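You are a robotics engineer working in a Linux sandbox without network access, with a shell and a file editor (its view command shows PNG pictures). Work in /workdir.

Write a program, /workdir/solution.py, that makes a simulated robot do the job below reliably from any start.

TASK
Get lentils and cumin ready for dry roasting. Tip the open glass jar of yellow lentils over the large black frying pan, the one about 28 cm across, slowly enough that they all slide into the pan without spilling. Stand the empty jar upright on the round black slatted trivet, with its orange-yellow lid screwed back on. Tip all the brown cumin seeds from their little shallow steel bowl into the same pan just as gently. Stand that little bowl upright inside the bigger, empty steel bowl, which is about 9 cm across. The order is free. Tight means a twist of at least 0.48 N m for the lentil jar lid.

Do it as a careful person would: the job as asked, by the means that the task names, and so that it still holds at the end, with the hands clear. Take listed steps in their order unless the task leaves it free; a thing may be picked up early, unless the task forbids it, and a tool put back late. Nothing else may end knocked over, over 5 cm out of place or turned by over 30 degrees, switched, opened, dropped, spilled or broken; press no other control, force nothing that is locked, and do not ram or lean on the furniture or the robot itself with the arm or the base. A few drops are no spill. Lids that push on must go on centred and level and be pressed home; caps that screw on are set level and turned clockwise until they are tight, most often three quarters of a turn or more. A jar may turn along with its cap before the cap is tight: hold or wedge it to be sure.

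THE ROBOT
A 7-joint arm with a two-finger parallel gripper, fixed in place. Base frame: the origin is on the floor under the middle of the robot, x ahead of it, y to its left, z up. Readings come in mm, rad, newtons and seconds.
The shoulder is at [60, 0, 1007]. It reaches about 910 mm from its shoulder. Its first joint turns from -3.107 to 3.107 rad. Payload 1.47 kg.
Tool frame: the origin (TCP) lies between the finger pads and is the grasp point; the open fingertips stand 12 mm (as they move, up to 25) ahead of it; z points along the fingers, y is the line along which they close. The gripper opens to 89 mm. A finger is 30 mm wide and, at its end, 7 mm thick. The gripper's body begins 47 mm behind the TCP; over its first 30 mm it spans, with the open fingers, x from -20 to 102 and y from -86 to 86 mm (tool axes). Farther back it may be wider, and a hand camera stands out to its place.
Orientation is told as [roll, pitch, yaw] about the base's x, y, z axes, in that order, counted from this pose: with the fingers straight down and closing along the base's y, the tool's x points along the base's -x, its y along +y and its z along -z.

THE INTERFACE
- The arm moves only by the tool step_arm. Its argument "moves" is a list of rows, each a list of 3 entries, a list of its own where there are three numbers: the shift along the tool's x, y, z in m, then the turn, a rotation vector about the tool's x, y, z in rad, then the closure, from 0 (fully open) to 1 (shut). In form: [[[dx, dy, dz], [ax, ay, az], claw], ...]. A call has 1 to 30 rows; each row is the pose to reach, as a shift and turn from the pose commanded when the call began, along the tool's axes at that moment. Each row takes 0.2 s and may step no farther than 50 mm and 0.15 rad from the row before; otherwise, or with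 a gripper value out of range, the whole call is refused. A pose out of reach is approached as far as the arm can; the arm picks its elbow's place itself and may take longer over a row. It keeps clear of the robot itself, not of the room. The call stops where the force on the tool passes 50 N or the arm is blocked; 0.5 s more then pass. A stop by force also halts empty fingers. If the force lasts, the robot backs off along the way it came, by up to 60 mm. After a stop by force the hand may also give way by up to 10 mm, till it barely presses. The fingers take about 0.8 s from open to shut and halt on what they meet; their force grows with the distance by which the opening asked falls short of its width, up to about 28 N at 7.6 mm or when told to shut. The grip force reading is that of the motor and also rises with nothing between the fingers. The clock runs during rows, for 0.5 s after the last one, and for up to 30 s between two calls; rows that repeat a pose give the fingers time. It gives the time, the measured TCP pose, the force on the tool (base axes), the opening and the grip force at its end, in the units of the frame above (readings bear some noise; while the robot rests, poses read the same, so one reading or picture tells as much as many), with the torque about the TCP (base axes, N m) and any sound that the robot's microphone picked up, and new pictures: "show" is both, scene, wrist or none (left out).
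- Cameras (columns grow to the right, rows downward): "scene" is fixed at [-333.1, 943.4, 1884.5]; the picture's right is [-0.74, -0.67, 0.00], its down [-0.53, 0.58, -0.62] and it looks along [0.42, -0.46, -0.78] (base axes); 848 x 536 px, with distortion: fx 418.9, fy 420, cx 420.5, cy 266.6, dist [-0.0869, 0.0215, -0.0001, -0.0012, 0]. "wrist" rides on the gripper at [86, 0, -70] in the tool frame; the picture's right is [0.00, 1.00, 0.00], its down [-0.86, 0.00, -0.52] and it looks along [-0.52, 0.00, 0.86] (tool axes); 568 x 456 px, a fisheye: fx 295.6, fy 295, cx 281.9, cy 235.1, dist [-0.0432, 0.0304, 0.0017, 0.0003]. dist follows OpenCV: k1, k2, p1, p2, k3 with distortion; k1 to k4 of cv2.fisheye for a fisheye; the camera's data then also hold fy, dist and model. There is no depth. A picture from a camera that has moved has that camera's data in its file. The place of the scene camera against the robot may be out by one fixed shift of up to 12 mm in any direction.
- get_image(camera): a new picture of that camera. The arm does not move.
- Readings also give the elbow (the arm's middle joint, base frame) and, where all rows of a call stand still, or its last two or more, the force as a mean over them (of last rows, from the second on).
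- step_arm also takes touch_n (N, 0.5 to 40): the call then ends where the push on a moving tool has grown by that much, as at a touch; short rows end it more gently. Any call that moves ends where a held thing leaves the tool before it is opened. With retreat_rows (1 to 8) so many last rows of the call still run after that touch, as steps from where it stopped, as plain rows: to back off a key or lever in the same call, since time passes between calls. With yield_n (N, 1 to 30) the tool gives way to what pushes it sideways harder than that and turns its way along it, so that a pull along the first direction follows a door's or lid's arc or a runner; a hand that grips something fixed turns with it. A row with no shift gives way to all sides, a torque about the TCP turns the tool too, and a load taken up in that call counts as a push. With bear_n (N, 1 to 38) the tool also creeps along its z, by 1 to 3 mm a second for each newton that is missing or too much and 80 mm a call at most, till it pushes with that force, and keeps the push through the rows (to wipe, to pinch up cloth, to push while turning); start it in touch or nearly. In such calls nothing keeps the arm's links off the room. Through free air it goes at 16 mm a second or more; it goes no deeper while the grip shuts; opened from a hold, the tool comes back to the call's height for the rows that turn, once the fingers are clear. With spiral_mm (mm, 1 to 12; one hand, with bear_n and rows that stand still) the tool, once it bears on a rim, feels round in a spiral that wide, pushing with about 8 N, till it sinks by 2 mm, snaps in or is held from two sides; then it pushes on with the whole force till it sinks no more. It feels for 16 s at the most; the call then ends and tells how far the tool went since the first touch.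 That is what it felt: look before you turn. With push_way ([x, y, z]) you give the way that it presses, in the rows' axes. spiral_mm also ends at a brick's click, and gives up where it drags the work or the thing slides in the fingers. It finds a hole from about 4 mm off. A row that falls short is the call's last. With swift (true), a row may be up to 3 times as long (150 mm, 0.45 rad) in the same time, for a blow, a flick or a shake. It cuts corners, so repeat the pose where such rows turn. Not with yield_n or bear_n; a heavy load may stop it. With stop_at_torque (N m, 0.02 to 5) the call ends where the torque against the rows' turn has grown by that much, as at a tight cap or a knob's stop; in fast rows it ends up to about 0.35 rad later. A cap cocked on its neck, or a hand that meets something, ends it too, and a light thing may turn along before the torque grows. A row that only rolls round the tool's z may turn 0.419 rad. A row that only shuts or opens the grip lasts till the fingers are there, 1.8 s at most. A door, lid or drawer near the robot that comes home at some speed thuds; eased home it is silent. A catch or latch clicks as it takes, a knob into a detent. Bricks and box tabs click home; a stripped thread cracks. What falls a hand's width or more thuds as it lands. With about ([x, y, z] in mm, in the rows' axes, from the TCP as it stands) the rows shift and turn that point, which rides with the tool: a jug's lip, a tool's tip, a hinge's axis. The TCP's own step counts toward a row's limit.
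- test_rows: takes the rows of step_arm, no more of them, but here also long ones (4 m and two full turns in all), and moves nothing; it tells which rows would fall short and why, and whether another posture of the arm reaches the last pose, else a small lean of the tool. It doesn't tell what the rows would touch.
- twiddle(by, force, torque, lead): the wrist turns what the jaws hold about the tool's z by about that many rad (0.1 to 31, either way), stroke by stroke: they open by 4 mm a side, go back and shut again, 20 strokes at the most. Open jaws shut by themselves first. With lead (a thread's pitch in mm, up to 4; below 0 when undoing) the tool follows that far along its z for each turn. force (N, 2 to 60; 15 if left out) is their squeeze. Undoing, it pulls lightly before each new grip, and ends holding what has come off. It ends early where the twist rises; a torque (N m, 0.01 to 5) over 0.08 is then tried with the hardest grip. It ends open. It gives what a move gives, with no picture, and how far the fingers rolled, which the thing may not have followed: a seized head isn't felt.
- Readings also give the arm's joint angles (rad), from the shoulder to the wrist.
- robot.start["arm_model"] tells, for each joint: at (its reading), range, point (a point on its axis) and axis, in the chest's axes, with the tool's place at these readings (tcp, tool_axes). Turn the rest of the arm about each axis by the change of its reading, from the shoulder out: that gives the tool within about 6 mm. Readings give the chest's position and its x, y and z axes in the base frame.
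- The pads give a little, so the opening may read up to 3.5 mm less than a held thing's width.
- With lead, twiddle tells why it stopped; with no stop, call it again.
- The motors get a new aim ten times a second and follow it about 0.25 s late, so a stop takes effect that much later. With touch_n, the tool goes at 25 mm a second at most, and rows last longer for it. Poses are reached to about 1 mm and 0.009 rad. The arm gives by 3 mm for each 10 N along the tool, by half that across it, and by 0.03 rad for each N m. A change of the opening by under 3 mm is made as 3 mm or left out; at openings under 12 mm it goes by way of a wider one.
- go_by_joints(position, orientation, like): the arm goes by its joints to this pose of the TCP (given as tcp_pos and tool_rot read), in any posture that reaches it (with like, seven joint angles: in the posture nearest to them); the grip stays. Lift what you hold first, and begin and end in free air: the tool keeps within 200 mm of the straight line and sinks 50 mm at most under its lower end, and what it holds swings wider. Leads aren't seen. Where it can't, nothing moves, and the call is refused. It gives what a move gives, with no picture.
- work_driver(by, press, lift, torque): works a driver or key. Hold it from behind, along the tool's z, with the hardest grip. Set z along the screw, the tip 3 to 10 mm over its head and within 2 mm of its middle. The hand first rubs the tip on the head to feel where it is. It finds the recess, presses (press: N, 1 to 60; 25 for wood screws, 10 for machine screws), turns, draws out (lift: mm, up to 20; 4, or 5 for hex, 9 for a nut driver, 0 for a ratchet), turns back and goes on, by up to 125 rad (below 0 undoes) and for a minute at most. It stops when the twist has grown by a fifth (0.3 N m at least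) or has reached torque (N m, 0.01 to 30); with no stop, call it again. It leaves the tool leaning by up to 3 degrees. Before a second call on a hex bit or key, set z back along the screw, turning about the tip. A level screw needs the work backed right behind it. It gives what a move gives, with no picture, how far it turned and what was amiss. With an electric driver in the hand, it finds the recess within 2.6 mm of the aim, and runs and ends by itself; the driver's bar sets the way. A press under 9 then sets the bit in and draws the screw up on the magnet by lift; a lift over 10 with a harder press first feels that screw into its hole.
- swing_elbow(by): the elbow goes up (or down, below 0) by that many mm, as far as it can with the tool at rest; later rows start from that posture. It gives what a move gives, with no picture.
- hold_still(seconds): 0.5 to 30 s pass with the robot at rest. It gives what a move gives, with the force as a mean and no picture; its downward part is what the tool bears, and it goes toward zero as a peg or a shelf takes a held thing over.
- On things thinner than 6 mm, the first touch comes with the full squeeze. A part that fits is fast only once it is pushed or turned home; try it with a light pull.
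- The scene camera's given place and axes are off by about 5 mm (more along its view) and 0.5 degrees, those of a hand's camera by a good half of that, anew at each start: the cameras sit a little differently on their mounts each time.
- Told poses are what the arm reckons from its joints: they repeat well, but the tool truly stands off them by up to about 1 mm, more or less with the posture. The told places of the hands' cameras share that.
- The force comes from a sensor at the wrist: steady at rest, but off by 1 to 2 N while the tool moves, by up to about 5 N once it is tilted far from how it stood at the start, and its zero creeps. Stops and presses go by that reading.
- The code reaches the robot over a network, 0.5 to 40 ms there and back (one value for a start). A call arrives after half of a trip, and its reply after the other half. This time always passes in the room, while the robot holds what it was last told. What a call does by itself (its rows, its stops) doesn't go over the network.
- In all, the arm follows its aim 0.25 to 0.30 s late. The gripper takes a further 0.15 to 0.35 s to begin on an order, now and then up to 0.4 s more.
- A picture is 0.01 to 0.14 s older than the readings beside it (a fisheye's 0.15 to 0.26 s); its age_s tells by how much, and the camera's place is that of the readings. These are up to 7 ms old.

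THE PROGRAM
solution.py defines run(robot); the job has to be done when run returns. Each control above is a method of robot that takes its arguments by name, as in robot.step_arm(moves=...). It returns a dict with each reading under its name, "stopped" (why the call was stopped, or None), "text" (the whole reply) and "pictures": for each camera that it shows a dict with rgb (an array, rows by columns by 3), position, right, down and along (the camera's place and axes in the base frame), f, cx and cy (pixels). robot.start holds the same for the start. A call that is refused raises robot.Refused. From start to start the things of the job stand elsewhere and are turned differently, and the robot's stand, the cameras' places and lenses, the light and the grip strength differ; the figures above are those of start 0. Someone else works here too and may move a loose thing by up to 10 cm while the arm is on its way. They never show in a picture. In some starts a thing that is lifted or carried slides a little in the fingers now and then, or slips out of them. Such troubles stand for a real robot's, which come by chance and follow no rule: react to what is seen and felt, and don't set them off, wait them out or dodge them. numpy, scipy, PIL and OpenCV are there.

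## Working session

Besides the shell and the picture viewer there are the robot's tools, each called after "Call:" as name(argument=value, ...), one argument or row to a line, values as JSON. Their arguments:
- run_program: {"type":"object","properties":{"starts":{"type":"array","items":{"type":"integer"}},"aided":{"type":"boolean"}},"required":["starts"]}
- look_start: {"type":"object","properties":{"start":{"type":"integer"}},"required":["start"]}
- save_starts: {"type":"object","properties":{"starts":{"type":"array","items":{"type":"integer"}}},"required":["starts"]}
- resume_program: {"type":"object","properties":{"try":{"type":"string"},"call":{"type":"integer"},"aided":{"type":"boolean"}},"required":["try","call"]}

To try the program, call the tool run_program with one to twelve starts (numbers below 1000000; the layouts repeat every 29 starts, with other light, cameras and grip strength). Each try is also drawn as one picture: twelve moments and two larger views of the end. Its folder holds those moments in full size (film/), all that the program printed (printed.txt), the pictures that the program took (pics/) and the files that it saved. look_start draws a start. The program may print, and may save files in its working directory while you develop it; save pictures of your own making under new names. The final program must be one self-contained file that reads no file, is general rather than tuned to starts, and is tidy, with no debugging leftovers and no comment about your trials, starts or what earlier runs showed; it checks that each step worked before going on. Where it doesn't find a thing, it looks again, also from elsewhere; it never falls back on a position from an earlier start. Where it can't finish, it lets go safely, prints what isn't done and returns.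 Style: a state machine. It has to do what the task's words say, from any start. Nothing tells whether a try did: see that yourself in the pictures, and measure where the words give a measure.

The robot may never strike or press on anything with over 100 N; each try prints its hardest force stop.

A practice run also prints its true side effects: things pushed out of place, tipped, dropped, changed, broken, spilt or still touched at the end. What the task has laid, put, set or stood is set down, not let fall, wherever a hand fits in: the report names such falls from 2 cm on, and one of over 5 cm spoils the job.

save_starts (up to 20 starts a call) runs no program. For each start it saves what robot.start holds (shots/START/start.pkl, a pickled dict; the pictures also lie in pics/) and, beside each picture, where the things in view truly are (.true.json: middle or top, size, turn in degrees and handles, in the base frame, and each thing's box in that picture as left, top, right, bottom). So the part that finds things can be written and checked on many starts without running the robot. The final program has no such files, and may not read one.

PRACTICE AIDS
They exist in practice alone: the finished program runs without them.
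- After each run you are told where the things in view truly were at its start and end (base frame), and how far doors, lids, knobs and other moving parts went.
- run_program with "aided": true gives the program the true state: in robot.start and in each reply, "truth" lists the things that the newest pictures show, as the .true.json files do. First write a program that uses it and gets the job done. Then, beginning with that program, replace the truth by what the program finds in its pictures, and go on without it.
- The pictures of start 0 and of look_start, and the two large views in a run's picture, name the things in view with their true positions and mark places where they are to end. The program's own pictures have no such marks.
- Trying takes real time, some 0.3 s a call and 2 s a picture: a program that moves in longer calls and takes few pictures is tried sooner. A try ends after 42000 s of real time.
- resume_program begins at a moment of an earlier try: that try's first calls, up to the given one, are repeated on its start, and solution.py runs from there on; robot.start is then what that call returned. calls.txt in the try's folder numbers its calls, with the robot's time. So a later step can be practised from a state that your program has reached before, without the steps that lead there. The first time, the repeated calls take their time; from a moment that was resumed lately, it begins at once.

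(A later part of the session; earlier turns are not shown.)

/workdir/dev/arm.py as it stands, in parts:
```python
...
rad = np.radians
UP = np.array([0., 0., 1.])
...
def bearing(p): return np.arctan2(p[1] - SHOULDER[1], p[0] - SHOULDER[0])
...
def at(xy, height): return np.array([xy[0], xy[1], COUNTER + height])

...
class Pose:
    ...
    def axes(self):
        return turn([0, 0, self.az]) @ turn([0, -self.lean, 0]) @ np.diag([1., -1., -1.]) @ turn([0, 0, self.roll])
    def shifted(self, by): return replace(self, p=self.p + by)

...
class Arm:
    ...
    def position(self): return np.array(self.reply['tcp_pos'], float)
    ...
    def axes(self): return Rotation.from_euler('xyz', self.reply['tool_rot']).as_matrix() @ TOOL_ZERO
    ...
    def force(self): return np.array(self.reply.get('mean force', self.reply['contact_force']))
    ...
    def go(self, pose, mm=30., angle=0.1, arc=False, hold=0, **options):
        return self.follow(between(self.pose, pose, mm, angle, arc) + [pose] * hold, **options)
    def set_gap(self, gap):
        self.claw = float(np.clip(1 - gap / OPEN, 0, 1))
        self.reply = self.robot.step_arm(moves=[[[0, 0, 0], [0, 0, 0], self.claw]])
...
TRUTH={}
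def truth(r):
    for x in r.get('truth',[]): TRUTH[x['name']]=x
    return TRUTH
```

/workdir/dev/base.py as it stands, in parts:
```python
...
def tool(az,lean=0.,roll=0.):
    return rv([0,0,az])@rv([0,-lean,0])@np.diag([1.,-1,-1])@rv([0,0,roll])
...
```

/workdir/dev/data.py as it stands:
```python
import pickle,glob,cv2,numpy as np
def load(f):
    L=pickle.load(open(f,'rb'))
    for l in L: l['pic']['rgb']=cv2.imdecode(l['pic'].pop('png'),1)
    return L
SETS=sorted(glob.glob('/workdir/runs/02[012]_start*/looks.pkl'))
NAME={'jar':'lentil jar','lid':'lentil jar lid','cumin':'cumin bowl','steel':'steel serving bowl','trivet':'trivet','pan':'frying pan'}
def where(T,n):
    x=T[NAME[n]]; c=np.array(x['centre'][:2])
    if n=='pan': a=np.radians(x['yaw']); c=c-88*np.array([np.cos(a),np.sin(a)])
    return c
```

View /workdir/view/m.png

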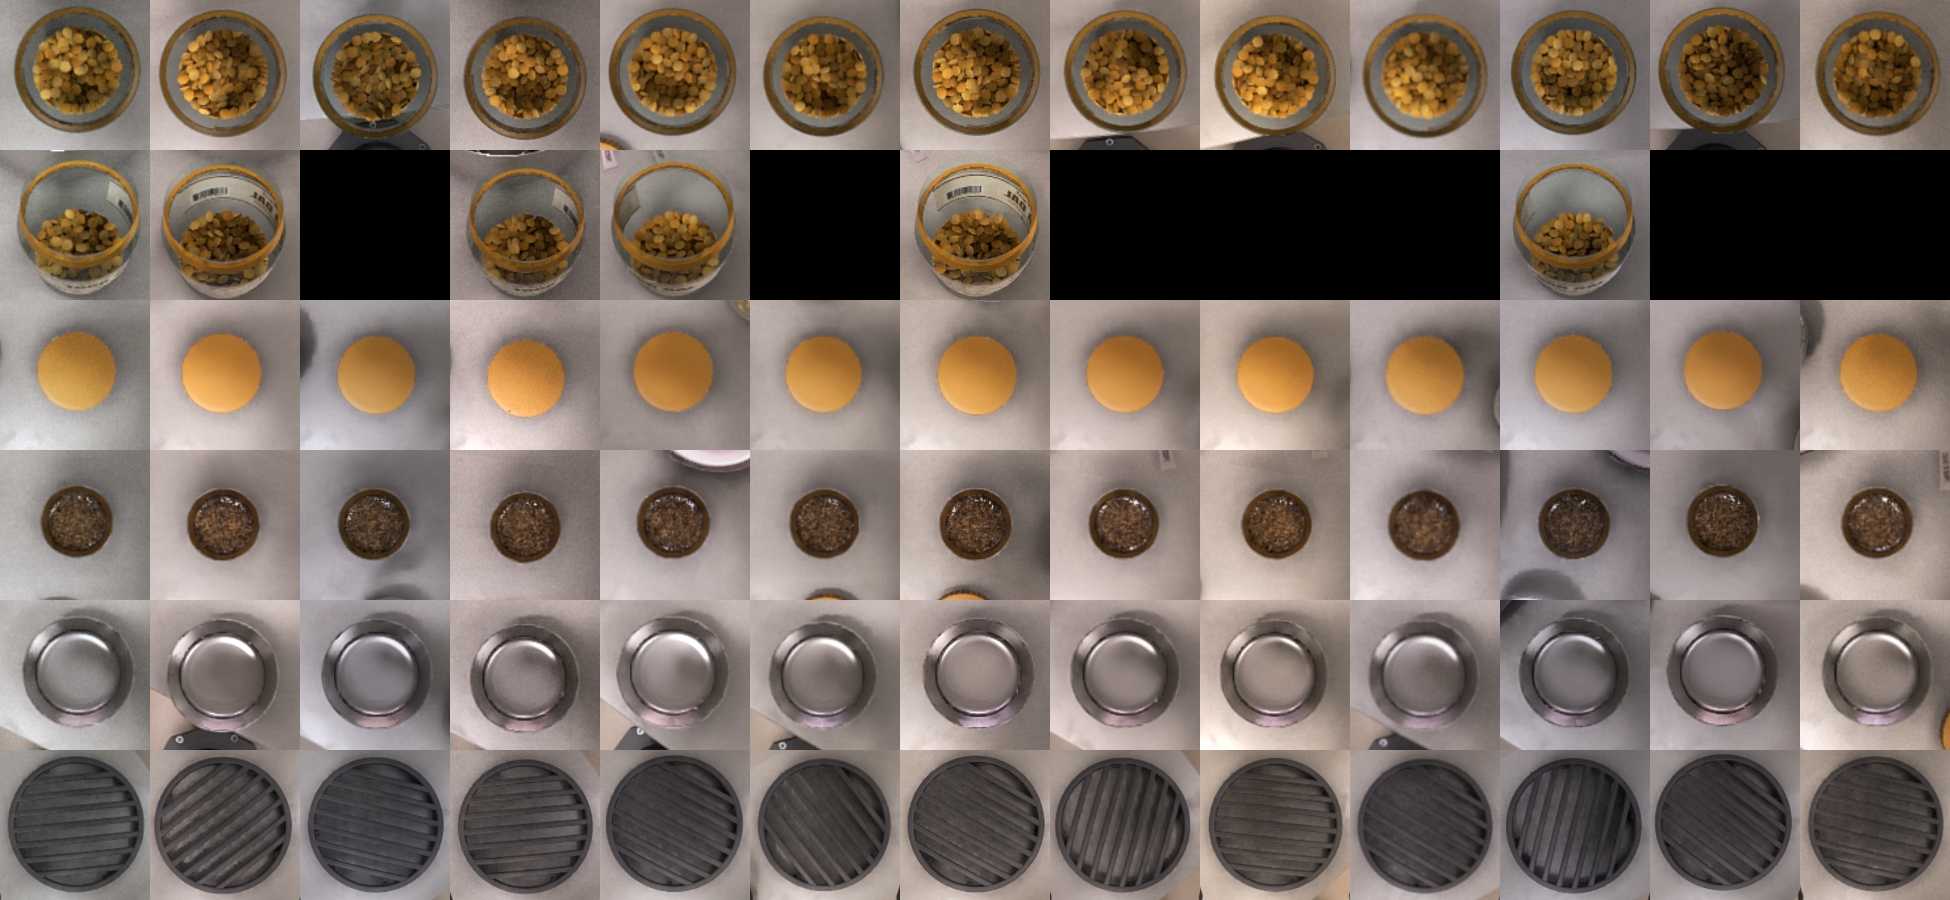

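```bash
cd /workdir; cat > dev/sight.py <<'EOF'
import numpy as np, cv2
from scipy.spatial.transform import Rotation
from scipy import ndimage
COUNTER=915.
def turn(v): return Rotation.from_rotvec(v).as_matrix()
class View:
    def __init__(self, picture, tcp, axes, gap, mount=np.zeros(6)):
        self.picture=picture; self.tcp,self.tool=tcp,axes
        log = np.log(cv2.GaussianBlur(picture['rgb'].astype(np.float32), (0, 0), 0.8) + 12)
        self.colour = np.dstack([log.mean(2), log[..., 0] - log[..., 2]])
        self.set_mount(mount)
        self.free = np.zeros(log.shape[:2], np.uint8)
        cv2.circle(self.free, (int(picture['cx']), int(picture['cy'])), int(picture['f']), 1, -1)
        for side in (-1, 1):
            g=gap/2; tip=25-13*(gap/89)**3
            self.hide([(x, side * y, z) for x in (-17, 17) for y, z in ((g - 3, tip+3), (g + 10, tip+3), (g - 3, -30), (g + 30, -25))])
            self.hide([(x, side * y, z) for x in (-20, 20) for y, z in ((g - 3, -20), (g + 45, -25), (g + 45, -55), (10, -55))])
        self.hide([(x, y, -46) for x in (0, 39) for y in (-60, 60)])
    def set_mount(self,mount):
        p=self.picture
        self.origin = p['position'] + self.tool @ mount[:3]
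        self.axes = turn(self.tool @ mount[3:]) @ np.column_stack([p['right'], p['down'], p['along']])
    def hide(self, tool_points):
        px = self.pixels(self.tcp + np.array(tool_points) @ self.tool.T)
        cv2.fillConvexPoly(self.free, cv2.convexHull(px.astype(np.int32)), 0)
    def pixels(self, points):
        p = self.picture
        local = (points - self.origin) @ self.axes
        side = np.hypot(local[..., 0], local[..., 1]) + 1e-9
        angle = np.arctan2(side, local[..., 2])
        scale = angle * np.polyval([*p['dist'][::-1], 1], angle ** 2) / side
        return (local[..., :2] * scale[..., None] * [p['f'], p['fy']] + [p['cx'], p['cy']]).astype(np.float32)
    def sample(self, points):
        px = self.pixels(points)
        return (cv2.remap(self.colour, px, None, cv2.INTER_LINEAR, borderMode=cv2.BORDER_REPLICATE), cv2.remap(self.free, px, None, cv2.INTER_NEAREST) > 0)
def rings(c,z,radii,n=120):
    a=np.linspace(0,2*np.pi,n,endpoint=False)
    return np.array([c[0],c[1],COUNTER+z])+np.asarray(radii)[:,None,None]*np.stack([np.cos(a),np.sin(a),0*a],1)
EOF
cat > dev/t2.py <<'EOF'
import sys; sys.path.insert(0,'dev')
from data import *; from sight import *
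np.set_printoptions(suppress=True,linewidth=250,precision=2)
G={'jar':(110,20,48),'lid':(15,26,44),'cumin':(22,20,40),'steel':(40,26,54),'trivet':(18,76,100),'pan':(50,128,152)}
acc={k:[] for k in G}
for f in SETS:
    L=load(f)
    for n,(z,r0,r1) in G.items():
        l=[x for x in L if x['tag']==NAME[n]][0]
        v=View(l['pic'],l['tcp'],l['axes'],l['gap']); c=where(l['truth'],n)
        R=np.arange(r0,r1,1.)
        best=None
        for dx in np.arange(-5,5.1,.5):
            for dy in np.arange(-5,5.1,.5):
                s,ok=v.sample(rings(c+[dx,dy],z,R)); m=s.mean(1); e=(np.diff(m,axis=0)**2).sum()
                if best is None or e>best[0]: best=(e,m,dx,dy)
        acc[n].append(best[1]-best[1][-1])
        if n in('jar','lid','steel'): print(n,(l['axes'].T@[best[2],best[3],0]).round(1),end=' ')
    print()
for n,(z,r0,r1) in G.items():
    m=np.mean(acc[n],0); print(n); print(np.arange(r0,r1)*1.); print(m[:,0]); print(m[:,1])
L=load(SETS[3]); l=L[7]; v=View(l['pic'],l['tcp'],l['axes'],l['gap'])
im=l['pic']['rgb'][...,::-1].copy(); im[v.free==0,1]=200; cv2.imwrite('view/m.png',im)
EOF
python3 dev/t2.py
```

```text
jar [0.9 0.4 0.5] lid [0.4 0.1 0.3] steel [0.4 0.2 0.2] 
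jar [1.2 1.6 0.7] lid [1.8 2.2 1.1] steel [1.4 1.5 0.8] 
jar [0. 0. 0.] lid [ 0.4 -1.   0.2] steel [-0.4 -1.4 -0.3] 
jar [-0.3  1.1 -0.2] lid [-0.6  0.8 -0.4] steel [-1.2  0.4 -0.7] 
jar [-2.5 -0.2 -1.5] lid [-2.7 -0.3 -1.7] steel [-2.6 -1.  -1.6] 
jar [ 0.7 -2.1  0.4] lid [ 2.4 -2.2  1.4] steel [ 1.4 -2.3  0.9] 
jar [-0.4 -1.  -0.3] lid [ 0.  -1.8  0. ] steel [ 0.2 -1.1  0.1] 
jar [0.3 1.1 0.2] lid [0.6 1.9 0.4] steel [0.3 0.9 0.2] 
jar [1.3 0.6 0.8] lid [1.2 0.3 0.7] steel [0.9 0.2 0.6] 
jar [ 1.2 -0.4  0.7] lid [0.4 0.1 0.3] steel [0. 0. 0.] 
jar [-0.6  0.  -0.4] lid [-0.6 -0.1 -0.4] steel [-0.5 -0.3 -0.3] 
jar [-0.7 -0.6 -0.4] lid [-0.5 -0.8 -0.3] steel [-1.1 -1.2 -0.7] 
jar [ 1.5 -1.2  0.9] lid [ 1.6 -1.8  0.9] steel [ 0.8 -2.3  0.4] 
jar [1.3 1.4 0.8] lid [1.5 1.  0.9] steel [1.3 1.4 0.8] 
jar
[20. 21. 22. 23. 24. 25. 26. 27. 28. 29. 30. 31. 32. 33. 34. 35. 36. 37. 38. 39. 40. 41. 42. 43. 44. 45. 46. 47.]
[-0.64 -0.58 -0.52 -0.42 -0.38 -0.4  -0.4  -0.4  -0.42 -0.47 -0.54 -0.58 -0.57 -0.51 -0.35 -0.14 -0.04 -0.03 -0.03 -0.02 -0.02 -0.02 -0.02 -0.01 -0.01 -0.01 -0.    0.  ]
[ 1.01  1.    0.92  0.69  0.37  0.12  0.   -0.01  0.02  0.11  0.32  0.59  0.72  0.58  0.29  0.07  0.   -0.   -0.   -0.   -0.   -0.   -0.   -0.   -0.   -0.   -0.    0.  ]
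lid
[26. 27. 28. 29. 30. 31. 32. 33. 34. 35. 36. 37. 38. 39. 40. 41. 42. 43.]
[-0.19 -0.18 -0.18 -0.17 -0.17 -0.16 -0.15 -0.15 -0.15 -0.14 -0.13 -0.11 -0.09 -0.07 -0.05 -0.03 -0.02  0.  ]
[ 0.88  0.88  0.87  0.86  0.85  0.82  0.75  0.61  0.4   0.19  0.06  0.01 -0.   -0.   -0.   -0.   -0.    0.  ]
cumin
[20. 21. 22. 23. 24. 25. 26. 27. 28. 29. 30. 31. 32. 33. 34. 35. 36. 37. 38. 39.]
[-0.73 -0.71 -0.74 -0.84 -0.99 -1.04 -1.01 -0.97 -0.89 -0.66 -0.36 -0.16 -0.09 -0.08 -0.07 -0.06 -0.04 -0.03 -0.01  0.  ]
[ 0.36  0.33  0.32  0.35  0.45  0.56  0.63  0.65  0.57  0.36  0.17  0.06  0.01  0.   -0.   -0.   -0.   -0.   -0.    0.  ]
steel
[26. 27. 28. 29. 30. 31. 32. 33. 34. 35. 36. 37. 38. 39. 40. 41. 42. 43. 44. 45. 46. 47. 48. 49. 50. 51. 52. 53.]
[-0.15 -0.13 -0.11 -0.09 -0.13 -0.31 -0.58 -0.69 -0.59 -0.47 -0.42 -0.39 -0.36 -0.33 -0.32 -0.31 -0.27 -0.19 -0.1  -0.07 -0.07 -0.07 -0.06 -0.04 -0.03 -0.02 -0.01  0.  ]
[ 0.   -0.   -0.01 -0.01 -0.01 -0.    0.02  0.03  0.03  0.03  0.03  0.03  0.03  0.03  0.03  0.03  0.02  0.02  0.01  0.    0.   -0.   -0.   -0.   -0.   -0.    0.    0.  ]
trivet
[76. 77. 78. 79. 80. 81. 82. 83. 84. 85. 86. 87. 88. 89. 90. 91. 92. 93. 94. 95. 96. 97. 98. 99.]
[-0.9  -0.93 -0.96 -0.99 -0.98 -0.91 -0.8  -0.7  -0.66 -0.65 -0.65 -0.62 -0.55 -0.42 -0.26 -0.15 -0.09 -0.07 -0.06 -0.05 -0.03 -0.02 -0.01  0.  ]
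[-0.02 -0.02 -0.02 -0.02 -0.03 -0.04 -0.05 -0.05 -0.05 -0.05 -0.05 -0.04 -0.03 -0.02 -0.01 -0.01 -0.01 -0.   -0.   -0.   -0.   -0.   -0.    0.  ]
pan
[128. 129. 130. 131. 132. 133. 134. 135. 136. 137. 138. 139. 140. 141. 142. 143. 144. 145. 146. 147. 148. 149. 150. 151.]
[-0.84 -0.84 -0.83 -0.83 -0.82 -0.82 -0.81 -0.78 -0.73 -0.64 -0.5  -0.34 -0.18 -0.07 -0.01  0.02  0.02  0.02  0.02  0.02  0.01  0.01  0.01  0.  ]
[-0.05 -0.05 -0.05 -0.05 -0.05 -0.05 -0.05 -0.05 -0.04 -0.04 -0.03 -0.02 -0.02 -0.01 -0.   -0.    0.    0.    0.    0.    0.    0.    0.    0.  ]
```

View /workdir/view/m.png

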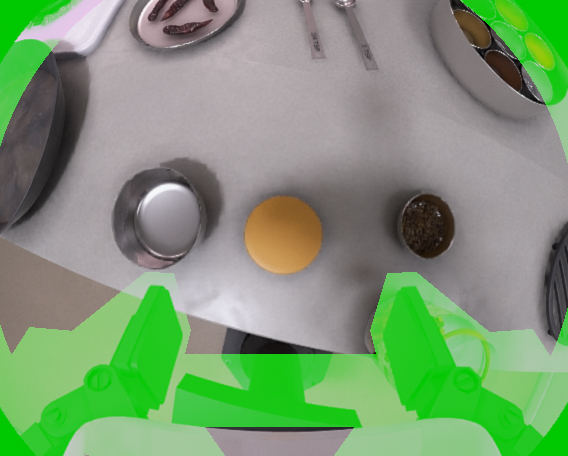

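```bash
cd /workdir; cat dev/e3.py | head -0; cat runs/006_start0/calls.txt | sed -n 20,40p | tr '\n' ';'; cat > dev/e17.py <<'EOF'
def run(robot):
    TRUTH.clear()
    a=Arm(robot); T=truth(a.reply)
    l=np.array([332,332.]); laz=bearing(l)
    a.pose=Pose(a.position,bearing(a.position),rad(72))
    a.go(Pose(at(l,200),laz),arc=True)
    a.go(Pose(at(l,20.5),laz),hold=2); a.set_gap(0); a.go(Pose(at(l,190),laz))
    def st(tag):
        truth(a.reply); J=T['lentil jar']; L=T['lentil jar lid']
        print(tag,a.position.round(1),'F',a.force.round(1),'T',a.reply['torque'],'jar',J['centre'],J['yaw'],J['tilt'],'lid',L['centre'],L['tilt'],'rel',(J['yaw']-L['yaw'])%360)
    def roll(deg,**kw):
        n=int(abs(deg)/6); a.reply=robot.step_arm(moves=[[[0,0,0],[0,0,rad(deg)*k/n],1.] for k in range(1,n+1)],**kw)
        if a.reply['stopped']: print('   ',a.reply['stopped'][:80])
    j=np.array([449,240.]); az=bearing(j)
    for off in ((2,0),(0,3.5),(5,0)):
        a.go(Pose(at(j,170),az,0,rad(-120)),arc=True,hold=1,show='wrist'); truth(a.reply); j=np.array(T['lentil jar']['centre'][:2])
        d=(a.axes@[off[0],off[1],0])[:2]
        a.go(Pose(at(j+d,150),az,0,rad(-120)),hold=3); st('above %s'%(off,))
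        a.go(a.pose.shifted(-UP*25),mm=2,touch_n=4); st('touch')
        for k in range(4):
            roll(55,bear_n=12); st('turn')
        roll(-110,bear_n=3); roll(-120,bear_n=3); st('undone')
        a.pose=Pose(a.position,az,0,rad(-130))
        a.go(a.pose.shifted(UP*30),mm=3); st('lifted')
EOF
cat dev/arm.py dev/e17.py > solution.py
```

```text
20 58.6 s step_arm;21 59.9 s step_arm;22 61.3 s step_arm;23 64.6 s step_arm;24 66.4 s step_arm;25 68.5 s step_arm;26 70.5 s step_arm;27 72.6 s step_arm;28 77.2 s step_arm;29 78.7 s step_arm;30 81.6 s step_arm;31 83.4 s step_arm;32 86.1 s step_arm;33 88.9 s step_arm;34 91.6 s step_arm;35 94.4 s step_arm;36 97.2 s step_arm;37 99.9 s step_arm;38 102.7 s step_arm;39 105.4 s step_arm;40 106.4 s step_arm;
```

Call:
resume_program(
  try="runs/005_start0",
  call=22,
  aided=true,
)

```text
start 0: the program ran to its end; ended at 153 s after 34 calls; force stops 0; side effects: lentil jar/cap is still touched; picture: runs/022_start0/film.png
truly, at the start (base frame, mm): lentil jar middle [518.0, 304.0, 976.0], turned 55.0 degrees; frying pan middle [8.0, 699.0, 958.0], turned 135.0 degrees; trivet middle [660.0, 101.0, 924.0], turned 138.0 degrees; cumin bowl middle [337.0, 468.0, 926.0], turned -135.0 degrees; steel serving bowl middle [191.0, 390.0, 935.0], turned 42.0 degrees; lentil jar lid middle [332.0, 332.0, 922.0], turned -45.0 degrees
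truly, at the end (base frame, mm): lentil jar middle [442.0, 247.0, 1006.0], turned -26.0 degrees; frying pan middle [8.0, 699.0, 958.0], turned 135.0 degrees; trivet middle [660.0, 101.0, 924.0], turned 138.0 degrees; cumin bowl middle [337.0, 468.0, 926.0], turned -135.0 degrees; steel serving bowl middle [191.0, 390.0, 935.0], turned 42.0 degrees; lentil jar lid middle [442.0, 246.0, 1064.0], turned 62.0 degrees; garam masala cup middle [649.0, 366.0, 937.0], turned -45.0 degrees; ground coriander cup middle [647.0, 430.0, 937.0], turned -45.0 degrees; salt cup middle [706.0, 336.0, 937.0], turned -45.0 degrees; measuring teaspoon middle [524.0, 494.0, 917.0], turned -107.0 degrees; top right drawer unit pan drawer middle [552.0, 298.0, 778.0], slid to 0.0 (shut 0.0, open 475.0); quarter teaspoon middle [482.0, 523.0, 916.0], turned -113.0 degrees; spare spice cup middle [703.0, 400.0, 937.0], turned -45.0 degrees; round spice box middle [703.0, 400.0, 943.0], turned -45.0 degrees; peppercorns cup middle [701.0, 464.0, 937.0], turned -45.0 degrees; turmeric cup middle [760.0, 370.0, 937.0], turned -45.0 degrees
truly, parts that move: top right drawer unit pan drawer slides from 0 (shut) to 475 (open) mm: 0 at the start, 0 to 0 on the way, 0 at the end
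 in row 12: the force on the tool changed by as much as was asked; the commanded pose now lies on the row's line, as far along as the tool got"]
   short 10.791598338707098
touch [ 449.9  244.2 1049.1] F [ 0.  -0.7 -2.3] T [0.11, -0.03, 0.01] jar [449.0, 245.0, 977.0] -177.0 1 lid [449.0, 245.0, 1036.0] 1 rel 128.0
turn [ 450.7  243.9 1048.2] F [-0.6 -2.7  8.7] T [-0.1, 0.27, 0.08] jar [451.0, 245.0, 977.0] 178.0 0 lid [451.0, 245.0, 1036.0] 1 rel 178.0
turn [ 450.2  244.6 1048. ] F [-2.2 -1.7  8.8] T [0.23, 0.17, 0.07] jar [451.0, 245.0, 977.0] 178.0 1 lid [452.0, 246.0, 1035.0] 1 rel 233.0
turn [ 450.2  246.  1047.2] F [-2.   1.4  8.2] T [0.17, -0.16, 0.1] jar [452.0, 246.0, 977.0] 159.0 0 lid [452.0, 246.0, 1034.0] 0 rel 269.0
turn [ 450.9  244.6 1047.1] F [-0.1 -1.1  9.9] T [0.08, 0.09, 0.15] jar [452.0, 244.0, 976.0] 105.0 0 lid [452.0, 244.0, 1034.0] 0 rel 270.0
undone [ 449.4  243.3 1045.4] F [-0.6 -1.3  0. ] T [0.0, 0.06, 0.02] jar [448.0, 245.0, 977.0] -26.0 1 lid [448.0, 244.0, 1035.0] 1 rel 270.0
lifted [ 450.1  243.9 1074.8] F [-0.1 -0.7 -3.1] T [0.08, -0.01, 0.0] jar [449.0, 245.0, 1006.0] -27.0 1 lid [449.0, 244.0, 1064.0] 1 rel 270.0
above (5, 0) [ 442.3  245.4 1065.2] F [-0.2 -0.4 -3.3] T [0.06, -0.04, 0.01] jar [442.0, 247.0, 997.0] -37.0 1 lid [441.0, 246.0, 1055.0] 1 rel 271.0
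   >> ["stopped in row 13: the force on the tool changed by as much as was asked; the commanded pose now lies on the row's line, as far along as the tool got"]
   short 6.633668890318552
touch [ 443.4  245.  1045.7] F [-0.2  0.1 -2.5] T [-0.02, -0.04, 0.01] jar [443.0, 247.0, 977.0] -37.0 1 lid [443.0, 246.0, 1035.0] 1 rel 271.0
turn [ 442.8  244.9 1045. ] F [-2.6 -2.4  9. ] T [0.08, 0.41, 0.11] jar [443.0, 245.0, 977.0] -91.0 1 lid [443.0, 246.0, 1035.0] 1 rel 271.0
turn [ 442.2  246.9 1044.6] F [-3.1  0.3  8.6] T [0.45, 0.16, 0.11] jar [443.0, 248.0, 977.0] -146.0 0 lid [443.0, 248.0, 1034.0] 0 rel 271.0
turn [ 443.6  247.7 1044.2] F [-0.8  2.1  8.8] T [0.29, -0.17, 0.14] jar [445.0, 248.0, 976.0] 160.0 0 lid [445.0, 248.0, 1034.0] 0 rel 272.0
turn [ 444.   245.1 1044.5] F [ 0.4 -1.5  8.9] T [0.15, 0.0, 0.06] jar [445.0, 245.0, 976.0] 104.0 0 lid [445.0, 245.0, 1034.0] 0 rel 272.0
undone [ 442.8  245.3 1043.8] F [-1.4  0.  -0.2] T [0.06, 0.05, 0.0] jar [442.0, 247.0, 977.0] -26.0 1 lid [442.0, 246.0, 1035.0] 1 rel 272.0
lifted [ 442.9  245.1 1073.1] F [-0.5 -0.4 -3.1] T [0.05, -0.06, 0.01] jar [442.0, 247.0, 1006.0] -26.0 1 lid [442.0, 246.0, 1064.0] 1 rel 272.0
```

```bash
cd /workdir; grep -v '>>\|short' runs/022_start0/printed.txt | head -12 | cut -c1-200; ls runs/022_start0/pics | tail -8
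```

```text
above (2, 0) [ 447.   241.7 1065.5] F [-0.   0.  -0.3] T [0.04, 0.0, -0.01] jar [449.0, 240.0, 976.0] 52.0 0 lid [446.0, 242.0, 1052.0] 0 rel 356.0
touch [ 447.1  241.  1058.6] F [-0.3 -0.1  0.5] T [0.03, -0.05, 0.01] jar [449.0, 240.0, 976.0] 52.0 0 lid [446.0, 242.0, 1046.0] 0 rel 356.0
turn [ 446.9  240.9 1057.5] F [-3.1 -2.7 11.1] T [-0.09, 0.37, 0.08] jar [446.0, 241.0, 976.0] 21.0 0 lid [447.0, 242.0, 1045.0] 2 rel 20.0
turn [ 448.8  242.5 1049.3] F [-0.6  1.  10.7] T [-0.05, -0.24, 0.07] jar [450.0, 244.0, 977.0] -2.0 0 lid [450.0, 244.0, 1037.0] 0 rel 53.0
turn [ 448.9  242.4 1048.9] F [ 3.   1.1 10.3] T [0.08, -0.23, 0.07] jar [451.0, 243.0, 977.0] -4.0 0 lid [451.0, 242.0, 1036.0] 0 rel 106.0
turn [ 450.1  241.3 1048.6] F [ 4.  -0.3 10.6] T [0.03, -0.13, 0.06] jar [451.0, 240.0, 977.0] -10.0 0 lid [451.0, 240.0, 1036.0] 0 rel 155.0
undone [ 446.5  241.2 1048.8] F [-1.4 -0.6  2.8] T [-0.13, 0.17, -0.03] jar [445.0, 242.0, 977.0] -167.0 1 lid [445.0, 242.0, 1036.0] 1 rel 128.0
lifted [ 447.3  241.  1078.4] F [ 0.1 -0.3 -3.4] T [0.04, 0.02, 0.01] jar [447.0, 242.0, 1006.0] -167.0 1 lid [446.0, 242.0, 1065.0] 1 rel 128.0
above (0, 3.5) [ 449.6  244.6 1064.6] F [-0.  -0.4 -3.5] T [0.07, -0.02, 0.0] jar [449.0, 246.0, 993.0] -177.0 1 lid [449.0, 245.0, 1052.0] 1 rel 129.0
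touch [ 449.9  244.2 1049.1] F [ 0.  -0.7 -2.3] T [0.11, -0.03, 0.01] jar [449.0, 245.0, 977.0] -177.0 1 lid [449.0, 245.0, 1036.0] 1 rel 128.0
turn [ 450.7  243.9 1048.2] F [-0.6 -2.7  8.7] T [-0.1, 0.27, 0.08] jar [451.0, 245.0, 977.0] 178.0 0 lid [451.0, 245.0, 1036.0] 1 rel 178.0
turn [ 450.2  244.6 1048. ] F [-2.2 -1.7  8.8] T [0.23, 0.17, 0.07] jar [451.0, 245.0, 977.0] 178.0 1 lid [452.0, 246.0, 1035.0] 1 rel 233.0
041_wrist.json
041_wrist.png
055_wrist.json
055_wrist.png
069_wrist.json
069_wrist.png
```

```bash
cd /workdir; cat > dev/sight.py <<'EOF'
import numpy as np, cv2
from dataclasses import dataclass
from scipy.spatial.transform import Rotation
from scipy import ndimage
from scipy.optimize import least_squares
COUNTER=915.
SHOULDER = np.array([60., 0., 1007.])
def turn(v): return Rotation.from_rotvec(v).as_matrix()
def at(xy, height): return np.array([xy[0], xy[1], COUNTER + height])
ANY=(-9,9)
@dataclass(frozen=True)
class Kind:
    name: str
    radius: float
    height: float
    rim: float
    rim_height: float
    bands: tuple
JAR=Kind('jar',39,123,33.5,110,((31,33,ANY,(0.35,9)),))
LID=Kind('lid',34.5,15,34,15,((0,28,(-0.6,9),(0.45,9)),(28,31,ANY,(0.4,9))))
CUMIN=Kind('cumin',31,22,30,22,((0,22,(-9,-0.35),(0.15,0.7)),))
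STEEL=Kind('steel',44,40,43,40,((0,38,(-0.6,9),(-0.15,0.15)),))
TRIVET=Kind('trivet',90,18,89.5,18,((82,87,(-9,-0.3),(-0.2,0.1)),(0,75,(-9,-0.2),(-0.2,0.1))))
PAN=Kind('pan',140,50,138.5,50,((115,132,(-9,-0.3),(-0.25,0.15)),))
KINDS=[JAR,LID,CUMIN,STEEL,TRIVET,PAN]
SPOKES = np.linspace(0, 2 * np.pi, 96, endpoint=False)
def rings(centre, height, radii, twist=0.):
    a = SPOKES + twist
    return at(centre, height) + np.asarray(radii, float)[:, None, None] * np.stack([np.cos(a), np.sin(a), 0 * a], 1)

class View:
    def __init__(self, picture, tcp, axes, gap, mount=np.zeros(6)):
        self.picture=picture; self.tcp,self.tool=tcp,axes
        log = np.log(cv2.GaussianBlur(picture['rgb'].astype(np.float32), (0, 0), 0.9) + 12)
        self.colour = np.dstack([log.mean(2), log[..., 0] - log[..., 2]])
        self.set_mount(mount)
        self.free = np.zeros(log.shape[:2], np.uint8)
        cv2.circle(self.free, (int(picture['cx']), int(picture['cy'])), int(1.03*picture['f']), 1, -1)
        self.free[int(picture['cy'] + 0.58 * picture['f']):] = 0
        self.free[:2]=0; self.free[:,:2]=0; self.free[:,-2:]=0
        g=gap/2; tip=25-13*(gap/89)**3
        for side in (-1, 1):
            self.hide([(x, side * y, z) for x in (-15, 16) for y, z in ((g - 2, tip+2), (g + 9, tip+2), (g - 2, -30), (g + 20, -20))])
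            self.hide([(x, side * y, z) for x in (-15, 18) for y, z in ((g, -18), (g + 36, -28), (g + 36, -50), (g/2, -50))])
    def set_mount(self,mount):
        p=self.picture
        self.origin = p['position'] + self.tool @ mount[:3]
        self.axes = turn(self.tool @ mount[3:]) @ np.column_stack([p['right'], p['down'], p['along']])
    def hide(self, tool_points):
        px = self.pixels(self.tcp + np.array(tool_points) @ self.tool.T)
        cv2.fillConvexPoly(self.free, cv2.convexHull(px.astype(np.int32)), 0)
    def pixels(self, points):
        p = self.picture
        local = (points - self.origin) @ self.axes
        side = np.hypot(local[..., 0], local[..., 1]) + 1e-9
        angle = np.arctan2(side, local[..., 2])
        scale = angle * np.polyval([*p['dist'][::-1], 1], np.minimum(angle, 1.3) ** 2) / side
        return (local[..., :2] * scale[..., None] * [p['f'], p['fy']] + [p['cx'], p['cy']]).astype(np.float32)
    def sample(self, points):
        px = self.pixels(points)
        return (cv2.remap(self.colour, px, None, cv2.INTER_LINEAR, borderMode=cv2.BORDER_REPLICATE), cv2.remap(self.free, px, None, cv2.INTER_NEAREST) > 0)
    def grain(self, centre, height):
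        return np.linalg.norm(at(centre, height) - self.origin) / self.picture['f']

    def circles(self, kind, centre, half, count):
        step = max(self.grain(centre, kind.rim_height), kind.rim / 40)
        ticks = np.arange(-half - kind.rim, half + kind.rim, step)
        x, y = np.meshgrid(centre[0] + ticks, centre[1] + ticks)
        plan, free = self.sample(np.dstack([x, y, np.full_like(x, COUNTER + kind.rim_height)]))
        gx, gy = (cv2.Sobel(plan, cv2.CV_32F, *d, scale=1 / 8) for d in ((1, 0), (0, 1)))
        weight = free / ((gx ** 2 + gy ** 2).sum(2) + 0.02 ** 2)
        n = int(kind.rim / step + 4)
        u, v = np.meshgrid(*[np.arange(-n, n + 1)] * 2)
        ring = np.exp(-0.5 * (np.hypot(u, v) - kind.rim / step) ** 2)
        ring /= ring.sum()
        angle = 2 * np.arctan2(v, u)
        score = (cv2.filter2D((gx ** 2 - gy ** 2).sum(2) * weight, -1, ring * np.cos(angle), borderType=cv2.BORDER_CONSTANT)
                 + cv2.filter2D((2 * gx * gy).sum(2) * weight, -1, ring * np.sin(angle), borderType=cv2.BORDER_CONSTANT))
        peaks = (score == ndimage.maximum_filter(score, 7)) & (score > 0.2) & (np.hypot(x - centre[0], y - centre[1]) < half)
        order = np.argsort(-score[peaks])[:count]
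        return [(np.array([x[peaks][k], y[peaks][k]]), score[peaks][k]) for k in order]

    def features(self, kind, c):
        around, ok = self.sample(rings(c, 0, kind.radius + np.array([12., 16, 20, 24])))
        if ok.mean() < 0.3: return None
        ground = np.median(around[ok], 0)
        rough = np.median(np.abs(np.diff(around, axis=0))[ok[1:]&ok[:-1]].sum(1))
        spread = np.median(np.abs(around[ok]-ground),0)
        out=[]
        for r0, r1, _, _ in kind.bands:
            band, ok = self.sample(rings(c, kind.rim_height, np.linspace(r0, r1, 6)))
            if ok.mean() < 0.3: return None
            out.append(np.median(band[ok], 0) - ground)
        return np.r_[rough,spread,ground,np.ravel(out)]
EOF
cat > dev/t3.py <<'EOF'
import sys,time; sys.path.insert(0,'dev')
from data import *; from sight import *
np.set_printoptions(suppress=True,linewidth=250,precision=2)
rows={k.name:[] for k in KINDS}; t0=time.time()
for f in SETS:
    L=load(f)
    for i,l in enumerate(L):
        if l['tag']!='survey' or l['cam']!='wrist': continue
        v=View(l['pic'],l['tcp'],l['axes'],l['gap'])
        for k in KINDS:
            t=where(L[-1]['truth'],k.name); hit=False
            for c,s in v.circles(k,v.origin[:2],380,12):
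                ft=v.features(k,c)
                if ft is None: continue
                d=np.linalg.norm(c-t); hit|=d<15
                rows[k.name].append((f.split('/')[-2],i,d,np.linalg.norm(c-v.origin[:2]),np.linalg.norm(c-SHOULDER[:2]),s,ft,c))
            if not hit and np.linalg.norm(t-v.origin[:2])<280: print('miss',f.split('/')[-2],i,k.name,np.linalg.norm(t-v.origin[:2]).round())
print(time.time()-t0)
pickle.dump(rows,open('view/rows.pkl','wb'))
for k in KINDS:
    R=rows[k.name]; T=np.array([np.r_[r[2],r[5],r[6]] for r in R if r[2]<15 and r[3]<300])
    print(k.name,len(T),'d score rough spreadL spreadW gL gW bands'); print(' min',T.min(0)); print(' med',np.median(T,0)); print(' max',T.max(0))
    def ok(r): return all(b[2][0]<r[6][5+2*j]<b[2][1] and b[3][0]<r[6][6+2*j]<b[3][1] for j,b in enumerate(k.bands))
    Fs=sorted([r for r in R if r[2]>=15 and ok(r) and r[4]<850],key=lambda r:-r[5])[:5]
    for r in Fs: print('   false',r[0],r[1],np.round(r[2:5]),round(r[5],2),r[6])
EOF
sed -i 's/02\[012\]_start/02[01]_start/' dev/data.py; python3 dev/t3.py
```

```text
miss 020_start1 4 jar 208.0
miss 021_start116 0 steel 205.0
miss 021_start117 1 steel 227.0
miss 021_start117 2 jar 216.0
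miss 021_start117 4 cumin 181.0
miss 021_start119 1 steel 227.0
miss 021_start120 1 jar 162.0
miss 021_start120 2 jar 187.0
miss 021_start122 1 jar 147.0
miss 021_start122 2 jar 203.0
miss 021_start123 2 jar 253.0
miss 021_start123 4 lid 265.0
miss 021_start124 0 steel 185.0
miss 021_start124 2 jar 238.0
miss 021_start126 2 jar 230.0
miss 021_start127 1 steel 214.0
miss 021_start127 2 jar 162.0
miss 021_start127 4 jar 195.0
26.0648090839386
jar 27 d score rough spreadL spreadW gL gW bands
 min [ 1.04  0.45  0.03  0.04  0.01  4.7   0.02 -0.41  0.1 ]
 med [ 4.63  0.72  0.03  0.08  0.01  5.09  0.12 -0.23  0.4 ]
 max [14.71  0.87  0.07  0.27  0.04  5.35  0.17 -0.01  0.62]
   false 021_start122 1 [ 16. 131. 446.] 0.48 [ 0.02  0.12  0.01  5.14  0.14 -0.42  0.38]
   false 021_start119 2 [ 62. 221. 466.] 0.41 [ 0.01  0.01  0.01  5.33  0.09 -0.43  0.39]
   false 021_start124 2 [348. 307. 751.] 0.39 [ 0.08  0.25  0.02  4.68  0.11 -0.45  0.37]
   false 021_start117 4 [395. 273. 738.] 0.39 [ 0.13  0.27  0.04  4.39  0.04 -0.36  0.36]
lid 15 d score rough spreadL spreadW gL gW bands
 min [ 0.64  0.71  0.02  0.03  0.01  5.11  0.01 -0.26  0.56 -0.23  0.62]
 med [ 2.42  0.95  0.02  0.04  0.01  5.25  0.09 -0.16  0.75 -0.17  0.76]
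 max [ 5.27  0.98  0.04  0.08  0.01  5.4   0.17 -0.07  1.04 -0.12  0.95]
   false 021_start119 1 [460. 374. 757.] 0.79 [ 0.07  0.23  0.06  4.23  0.14 -0.04  1.58  0.26  0.82]
   false 021_start119 2 [460. 373. 793.] 0.78 [ 0.12  0.15  0.09  4.19  0.17 -0.14  1.06  0.06  0.58]
   false 021_start124 2 [444. 353. 799.] 0.78 [ 0.07  0.15  0.03  4.76  0.11 -0.38  1.29 -0.15  0.62]
   false 021_start116 2 [451. 351. 817.] 0.76 [ 0.07  0.23  0.03  4.7   0.12 -0.39  1.43 -0.18  0.69]
   false 021_start119 2 [447. 309. 754.] 0.75 [ 0.07  0.18  0.02  4.72  0.1  -0.19  1.03 -0.08  0.7 ]
cumin 23 d score rough spreadL spreadW gL gW bands
 min [ 0.51  0.46  0.02  0.02  0.    4.73  0.02 -0.98  0.36]
 med [ 1.8   0.93  0.03  0.05  0.    5.15  0.09 -0.82  0.45]
 max [13.37  0.96  0.04  0.13  0.01  5.3   0.17 -0.73  0.49]
   false 021_start119 1 [373. 243. 685.] 0.83 [ 0.09  0.14  0.02  4.44  0.13 -0.43  0.44]
   false 021_start119 1 [399. 248. 646.] 0.81 [ 0.07  0.15  0.02  4.54  0.12 -0.81  0.24]
   false 021_start120 1 [269. 278. 729.] 0.76 [ 0.07  0.12  0.02  4.58  0.13 -0.4   0.47]
   false 021_start117 4 [223. 238. 671.] 0.74 [ 0.07  0.13  0.01  4.62  0.03 -0.62  0.25]
   false 021_start121 1 [274. 334. 788.] 0.73 [ 0.07  0.1   0.02  4.7   0.16 -0.44  0.49]
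steel 28 d score rough spreadL spreadW gL gW bands
 min [ 0.49  0.38  0.02  0.03  0.    4.6   0.   -0.23 -0.12]
 med [ 3.41  0.63  0.04  0.1   0.01  5.09  0.09  0.11 -0.  ]
 max [14.04  0.83  0.06  0.31  0.02  5.33  0.16  0.39  0.03]
   false 021_start116 1 [382. 248. 569.] 0.85 [ 0.07  0.12  0.06  4.89  0.16 -0.13  0.1 ]
   false 021_start116 2 [327. 220. 571.] 0.84 [ 0.1   0.09  0.03  5.08  0.13 -0.01  0.  ]
   false 020_start2 1 [422. 330. 677.] 0.81 [ 0.05  0.17  0.04  5.02  0.08 -0.08  0.01]
   false 021_start125 2 [313. 272. 567.] 0.78 [ 0.1   0.1   0.03  5.08  0.06 -0.16  0.12]
   false 021_start118 2 [343. 273. 646.] 0.76 [ 0.08  0.17  0.04  5.03  0.14  0.09 -0.04]
trivet 14 d score rough spreadL spreadW gL gW bands
 min [ 0.41  0.92  0.02  0.05  0.    4.95  0.01 -0.79 -0.05 -0.89 -0.05]
 med [ 2.11  0.95  0.03  0.08  0.01  5.13  0.1  -0.75 -0.05 -0.76 -0.03]
 max [ 5.5   0.96  0.04  0.12  0.01  5.27  0.17 -0.7  -0.04 -0.62 -0.02]
   false 021_start121 2 [308. 176. 329.] 0.42 [ 0.02  0.27  0.04  5.1   0.26 -0.47 -0.09 -1.06 -0.09]
   false 021_start125 2 [242. 173. 327.] 0.39 [ 0.02  0.26  0.03  4.99  0.15 -0.44 -0.08 -1.06 -0.12]
   false 021_start118 2 [336. 175. 327.] 0.39 [ 0.02  0.29  0.03  5.07  0.21 -0.5  -0.08 -1.07 -0.11]
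   false 021_start120 2 [252. 295. 716.] 0.38 [ 0.04  0.19  0.02  5.04  0.13 -0.36  0.01 -0.3  -0.  ]
   false 021_start122 2 [306. 171. 331.] 0.37 [ 0.02  0.24  0.03  5.07  0.25 -0.41 -0.09 -0.96 -0.12]
pan 13 d score rough spreadL spreadW gL gW bands
 min [ 0.38  0.82  0.02  0.3   0.03  4.58  0.   -0.62 -0.05]
 med [ 2.66  0.89  0.03  0.34  0.04  4.75  0.09 -0.5  -0.04]
 max [ 6.42  0.91  0.03  0.37  0.06  5.07  0.16 -0.39 -0.03]
   false 021_start127 2 [ 36. 348. 625.] 0.51 [ 0.02  0.37  0.03  5.1   0.1  -0.82 -0.02]
   false 021_start125 1 [ 32. 375. 693.] 0.5 [ 0.02  0.44  0.03  4.54 -0.01 -0.37 -0.01]
   false 021_start116 1 [ 30. 331. 631.] 0.5 [ 0.01  0.52  0.03  5.06  0.06 -0.65 -0.01]
   false 021_start118 1 [ 28. 378. 694.] 0.5 [ 0.02  0.39  0.02  5.01  0.08 -0.66 -0.02]
   false 021_start121 1 [ 33. 376. 695.] 0.5 [ 0.02  0.35  0.02  4.96  0.1  -0.64 -0.02]
```

```bash
cd /workdir; cat >> dev/sight.py <<'EOF'

    def fit(self, kind, centre, edge, height=None):
        height=kind.rim_height if height is None else height
        outward = np.column_stack([np.cos(SPOKES), np.sin(SPOKES)])
        radius = kind.rim
        for width in (5., 3., 2.):
            width *= max(1, self.grain(centre, height))
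            radii = radius + np.linspace(-width, width, 31)
            outer, ok = self.sample(rings(centre, height, radii + 0.7))
            inner, _ = self.sample(rings(centre, height, radii - 0.7))
            step = (outer - inner) @ edge
            use = ok.all(0) & (step.max(0) > 0.02) & (outward @ (self.origin[:2] - centre) < kind.radius)
            if use.sum() < 20: return None
            found = radii[step.argmax(0)][use]
            solved = least_squares(lambda v: np.append(outward[use] @ v[:2] + v[2] - found, 2*(v[2] - kind.rim)), [0, 0, radius], loss='soft_l1', f_scale=0.4)
            centre, radius = centre + solved.x[:2], solved.x[2]
        return centre, radius, np.mean(np.abs(solved.fun)<1)*use.mean()
EDGE={'jar':(0,-1),'lid':(0,-1),'cumin':(1,-.5),'steel':(1,0),'trivet':(1,0),'pan':(1,0)}
EOF
cat > dev/t4.py <<'EOF'
import sys,time; sys.path.insert(0,'dev')
from data import *; from sight import *
np.set_printoptions(suppress=True,linewidth=250,precision=2)
E={k.name:[] for k in KINDS}; Z=[]
for f in SETS:
    L=load(f); V=lambda l,m=np.zeros(6):View(l['pic'],l['tcp'],l['axes'],l['gap'],m)
    t=where(L[-1]['truth'],'lid')
    cal=[V(l).fit(LID,t*1.,EDGE['lid']) for l in L if l['tag']=='lid cal']
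    true=np.mean([c[0] for c in cal],0)
    l=[x for x in L if x['tag']==NAME['lid']][0]; o=V(l).fit(LID,t*1.,EDGE['lid'])
    m=np.r_[l['axes'].T@np.r_[true-o[0],0],0,0,0]
    print(f.split('/')[-2],'cal-true',true-t,'r',np.array([c[1] for c in cal]),round(o[1],2),'mount',m[:3],end=' ')
    for k in KINDS:
        l=[x for x in L if x['tag']==NAME[k.name]][0]; t=where(l['truth'],k.name)
        c,r,q=V(l,m).fit(k,t+np.random.randn(2),EDGE[k.name]); E[k.name].append(np.r_[c-t,r,q])
    for l in L:
        if l['tag']=='jar pre':
            t=where(l['truth'],'jar')
            for z in (104,107,110,113):
                c,r,q=V(l,m).fit(JAR,t*1.,EDGE['jar'],z); print(z,round((c-t)@(t-SHOULDER[:2])/np.linalg.norm(t-SHOULDER[:2]),1),round(r,1),end=' | ')
    print()
for k in E:
    e=np.array(E[k]); print(k,'mean',e.mean(0),'sd',e.std(0),'max',np.abs(e[:,:2]).max(),'minq',e[:,3].min())
EOF
python3 dev/t4.py
```

```text
020_start1 cal-true [0.32 1.29] r [34.09 34.27 33.98] 34.01 mount [ 0.27 -1.43  0.16] 
020_start2 cal-true [-0.7  -0.36] r [34.11 34.35 33.99] 34.14 mount [-2.4  -2.36 -1.45] 104 0.2 35.1 | 107 -1.2 34.4 | 110 -2.6 33.8 | 113 -4.0 33.2 | 
021_start116 cal-true [0.64 0.2 ] r [34.52 34.61 34.39] 34.45 mount [0.17 1.72 0.11] 104 0.5 35.7 | 107 -0.8 35.0 | 110 -2.2 34.4 | 113 -3.5 33.7 | 
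021_start117 cal-true [-0.04 -0.44] r [33.98 34.28 33.96] 33.96 mount [ 0.76 -0.14  0.46] 
021_start118 cal-true [-0.5   0.58] r [33.83 34.08 33.71] 33.55 mount [ 2.77 -0.48  1.68] 104 2.5 34.3 | 107 1.2 33.7 | 110 -0.1 33.2 | 113 -1.4 32.5 | 
021_start119 cal-true [0.18 1.84] r [34.44 34.6  34.4 ] 34.49 mount [-0.89  1.31 -0.52] 104 0.4 35.5 | 107 -1.0 34.8 | 110 -2.4 34.2 | 113 -3.7 33.5 | 
021_start120 cal-true [-0.49  0.68] r [33.13 33.47 33.12] 33.15 mount [0.56 1.22 0.34] 
021_start121 cal-true [0.28 0.6 ] r [34.37 34.58 34.26] 34.35 mount [-0.12 -2.17 -0.09] 104 0.8 35.4 | 107 -0.4 34.7 | 110 -1.8 34.1 | 113 -3.1 33.4 | 
021_start122 cal-true [0.82 0.6 ] r [33.56 33.81 33.47] 33.67 mount [-0.22 -0.16 -0.13] 
021_start123 cal-true [-0.57  1.16] r [33.36 33.58 33.25] 33.42 mount [-0.56 -1.13 -0.34] 
021_start124 cal-true [ 0.14 -0.56] r [34.   34.23 33.93] 34.03 mount [0.44 0.82 0.26] 
021_start125 cal-true [-0.21 -0.72] r [33.94 34.14 33.88] 33.95 mount [0.2  1.09 0.12] 104 0.3 34.8 | 107 -1.0 34.2 | 110 -2.3 33.5 | 113 -3.6 32.9 | 
021_start126 cal-true [-0.24 -1.55] r [34.05 34.27 33.98] 34.23 mount [-2.49  2.4  -1.49] 
021_start127 cal-true [0.23 0.43] r [33.74 34.1  33.75] 33.85 mount [-1.03 -1.12 -0.61] 
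jar mean [ 0.31 -0.19 33.58  0.99] sd [0.89 0.87 0.61 0.01] max 1.6458583216403326 minq 0.9896907216494846
lid mean [-0.02  0.26 33.95  1.  ] sd [0.43 0.88 0.38 0.  ] max 1.8376652421897575 minq 0.9896907216494846
cumin mean [-0.12  0.26 29.26  0.99] sd [0.55 1.09 0.37 0.  ] max 1.8257742069118876 minq 0.9896907216494846
steel mean [-0.67  0.26 43.    0.82] sd [0.63 1.03 0.54 0.07] max 2.1340039043790284 minq 0.6691176470588235
trivet mean [ 0.45  0.24 89.1   0.99] sd [0.67 1.04 0.94 0.01] max 2.169538722645939 minq 0.9896907216494846
pan mean [ -0.02   0.75 138.52   0.81] sd [0.83 1.13 1.31 0.03] max 3.285822477716124 minq 0.761656746031746
```

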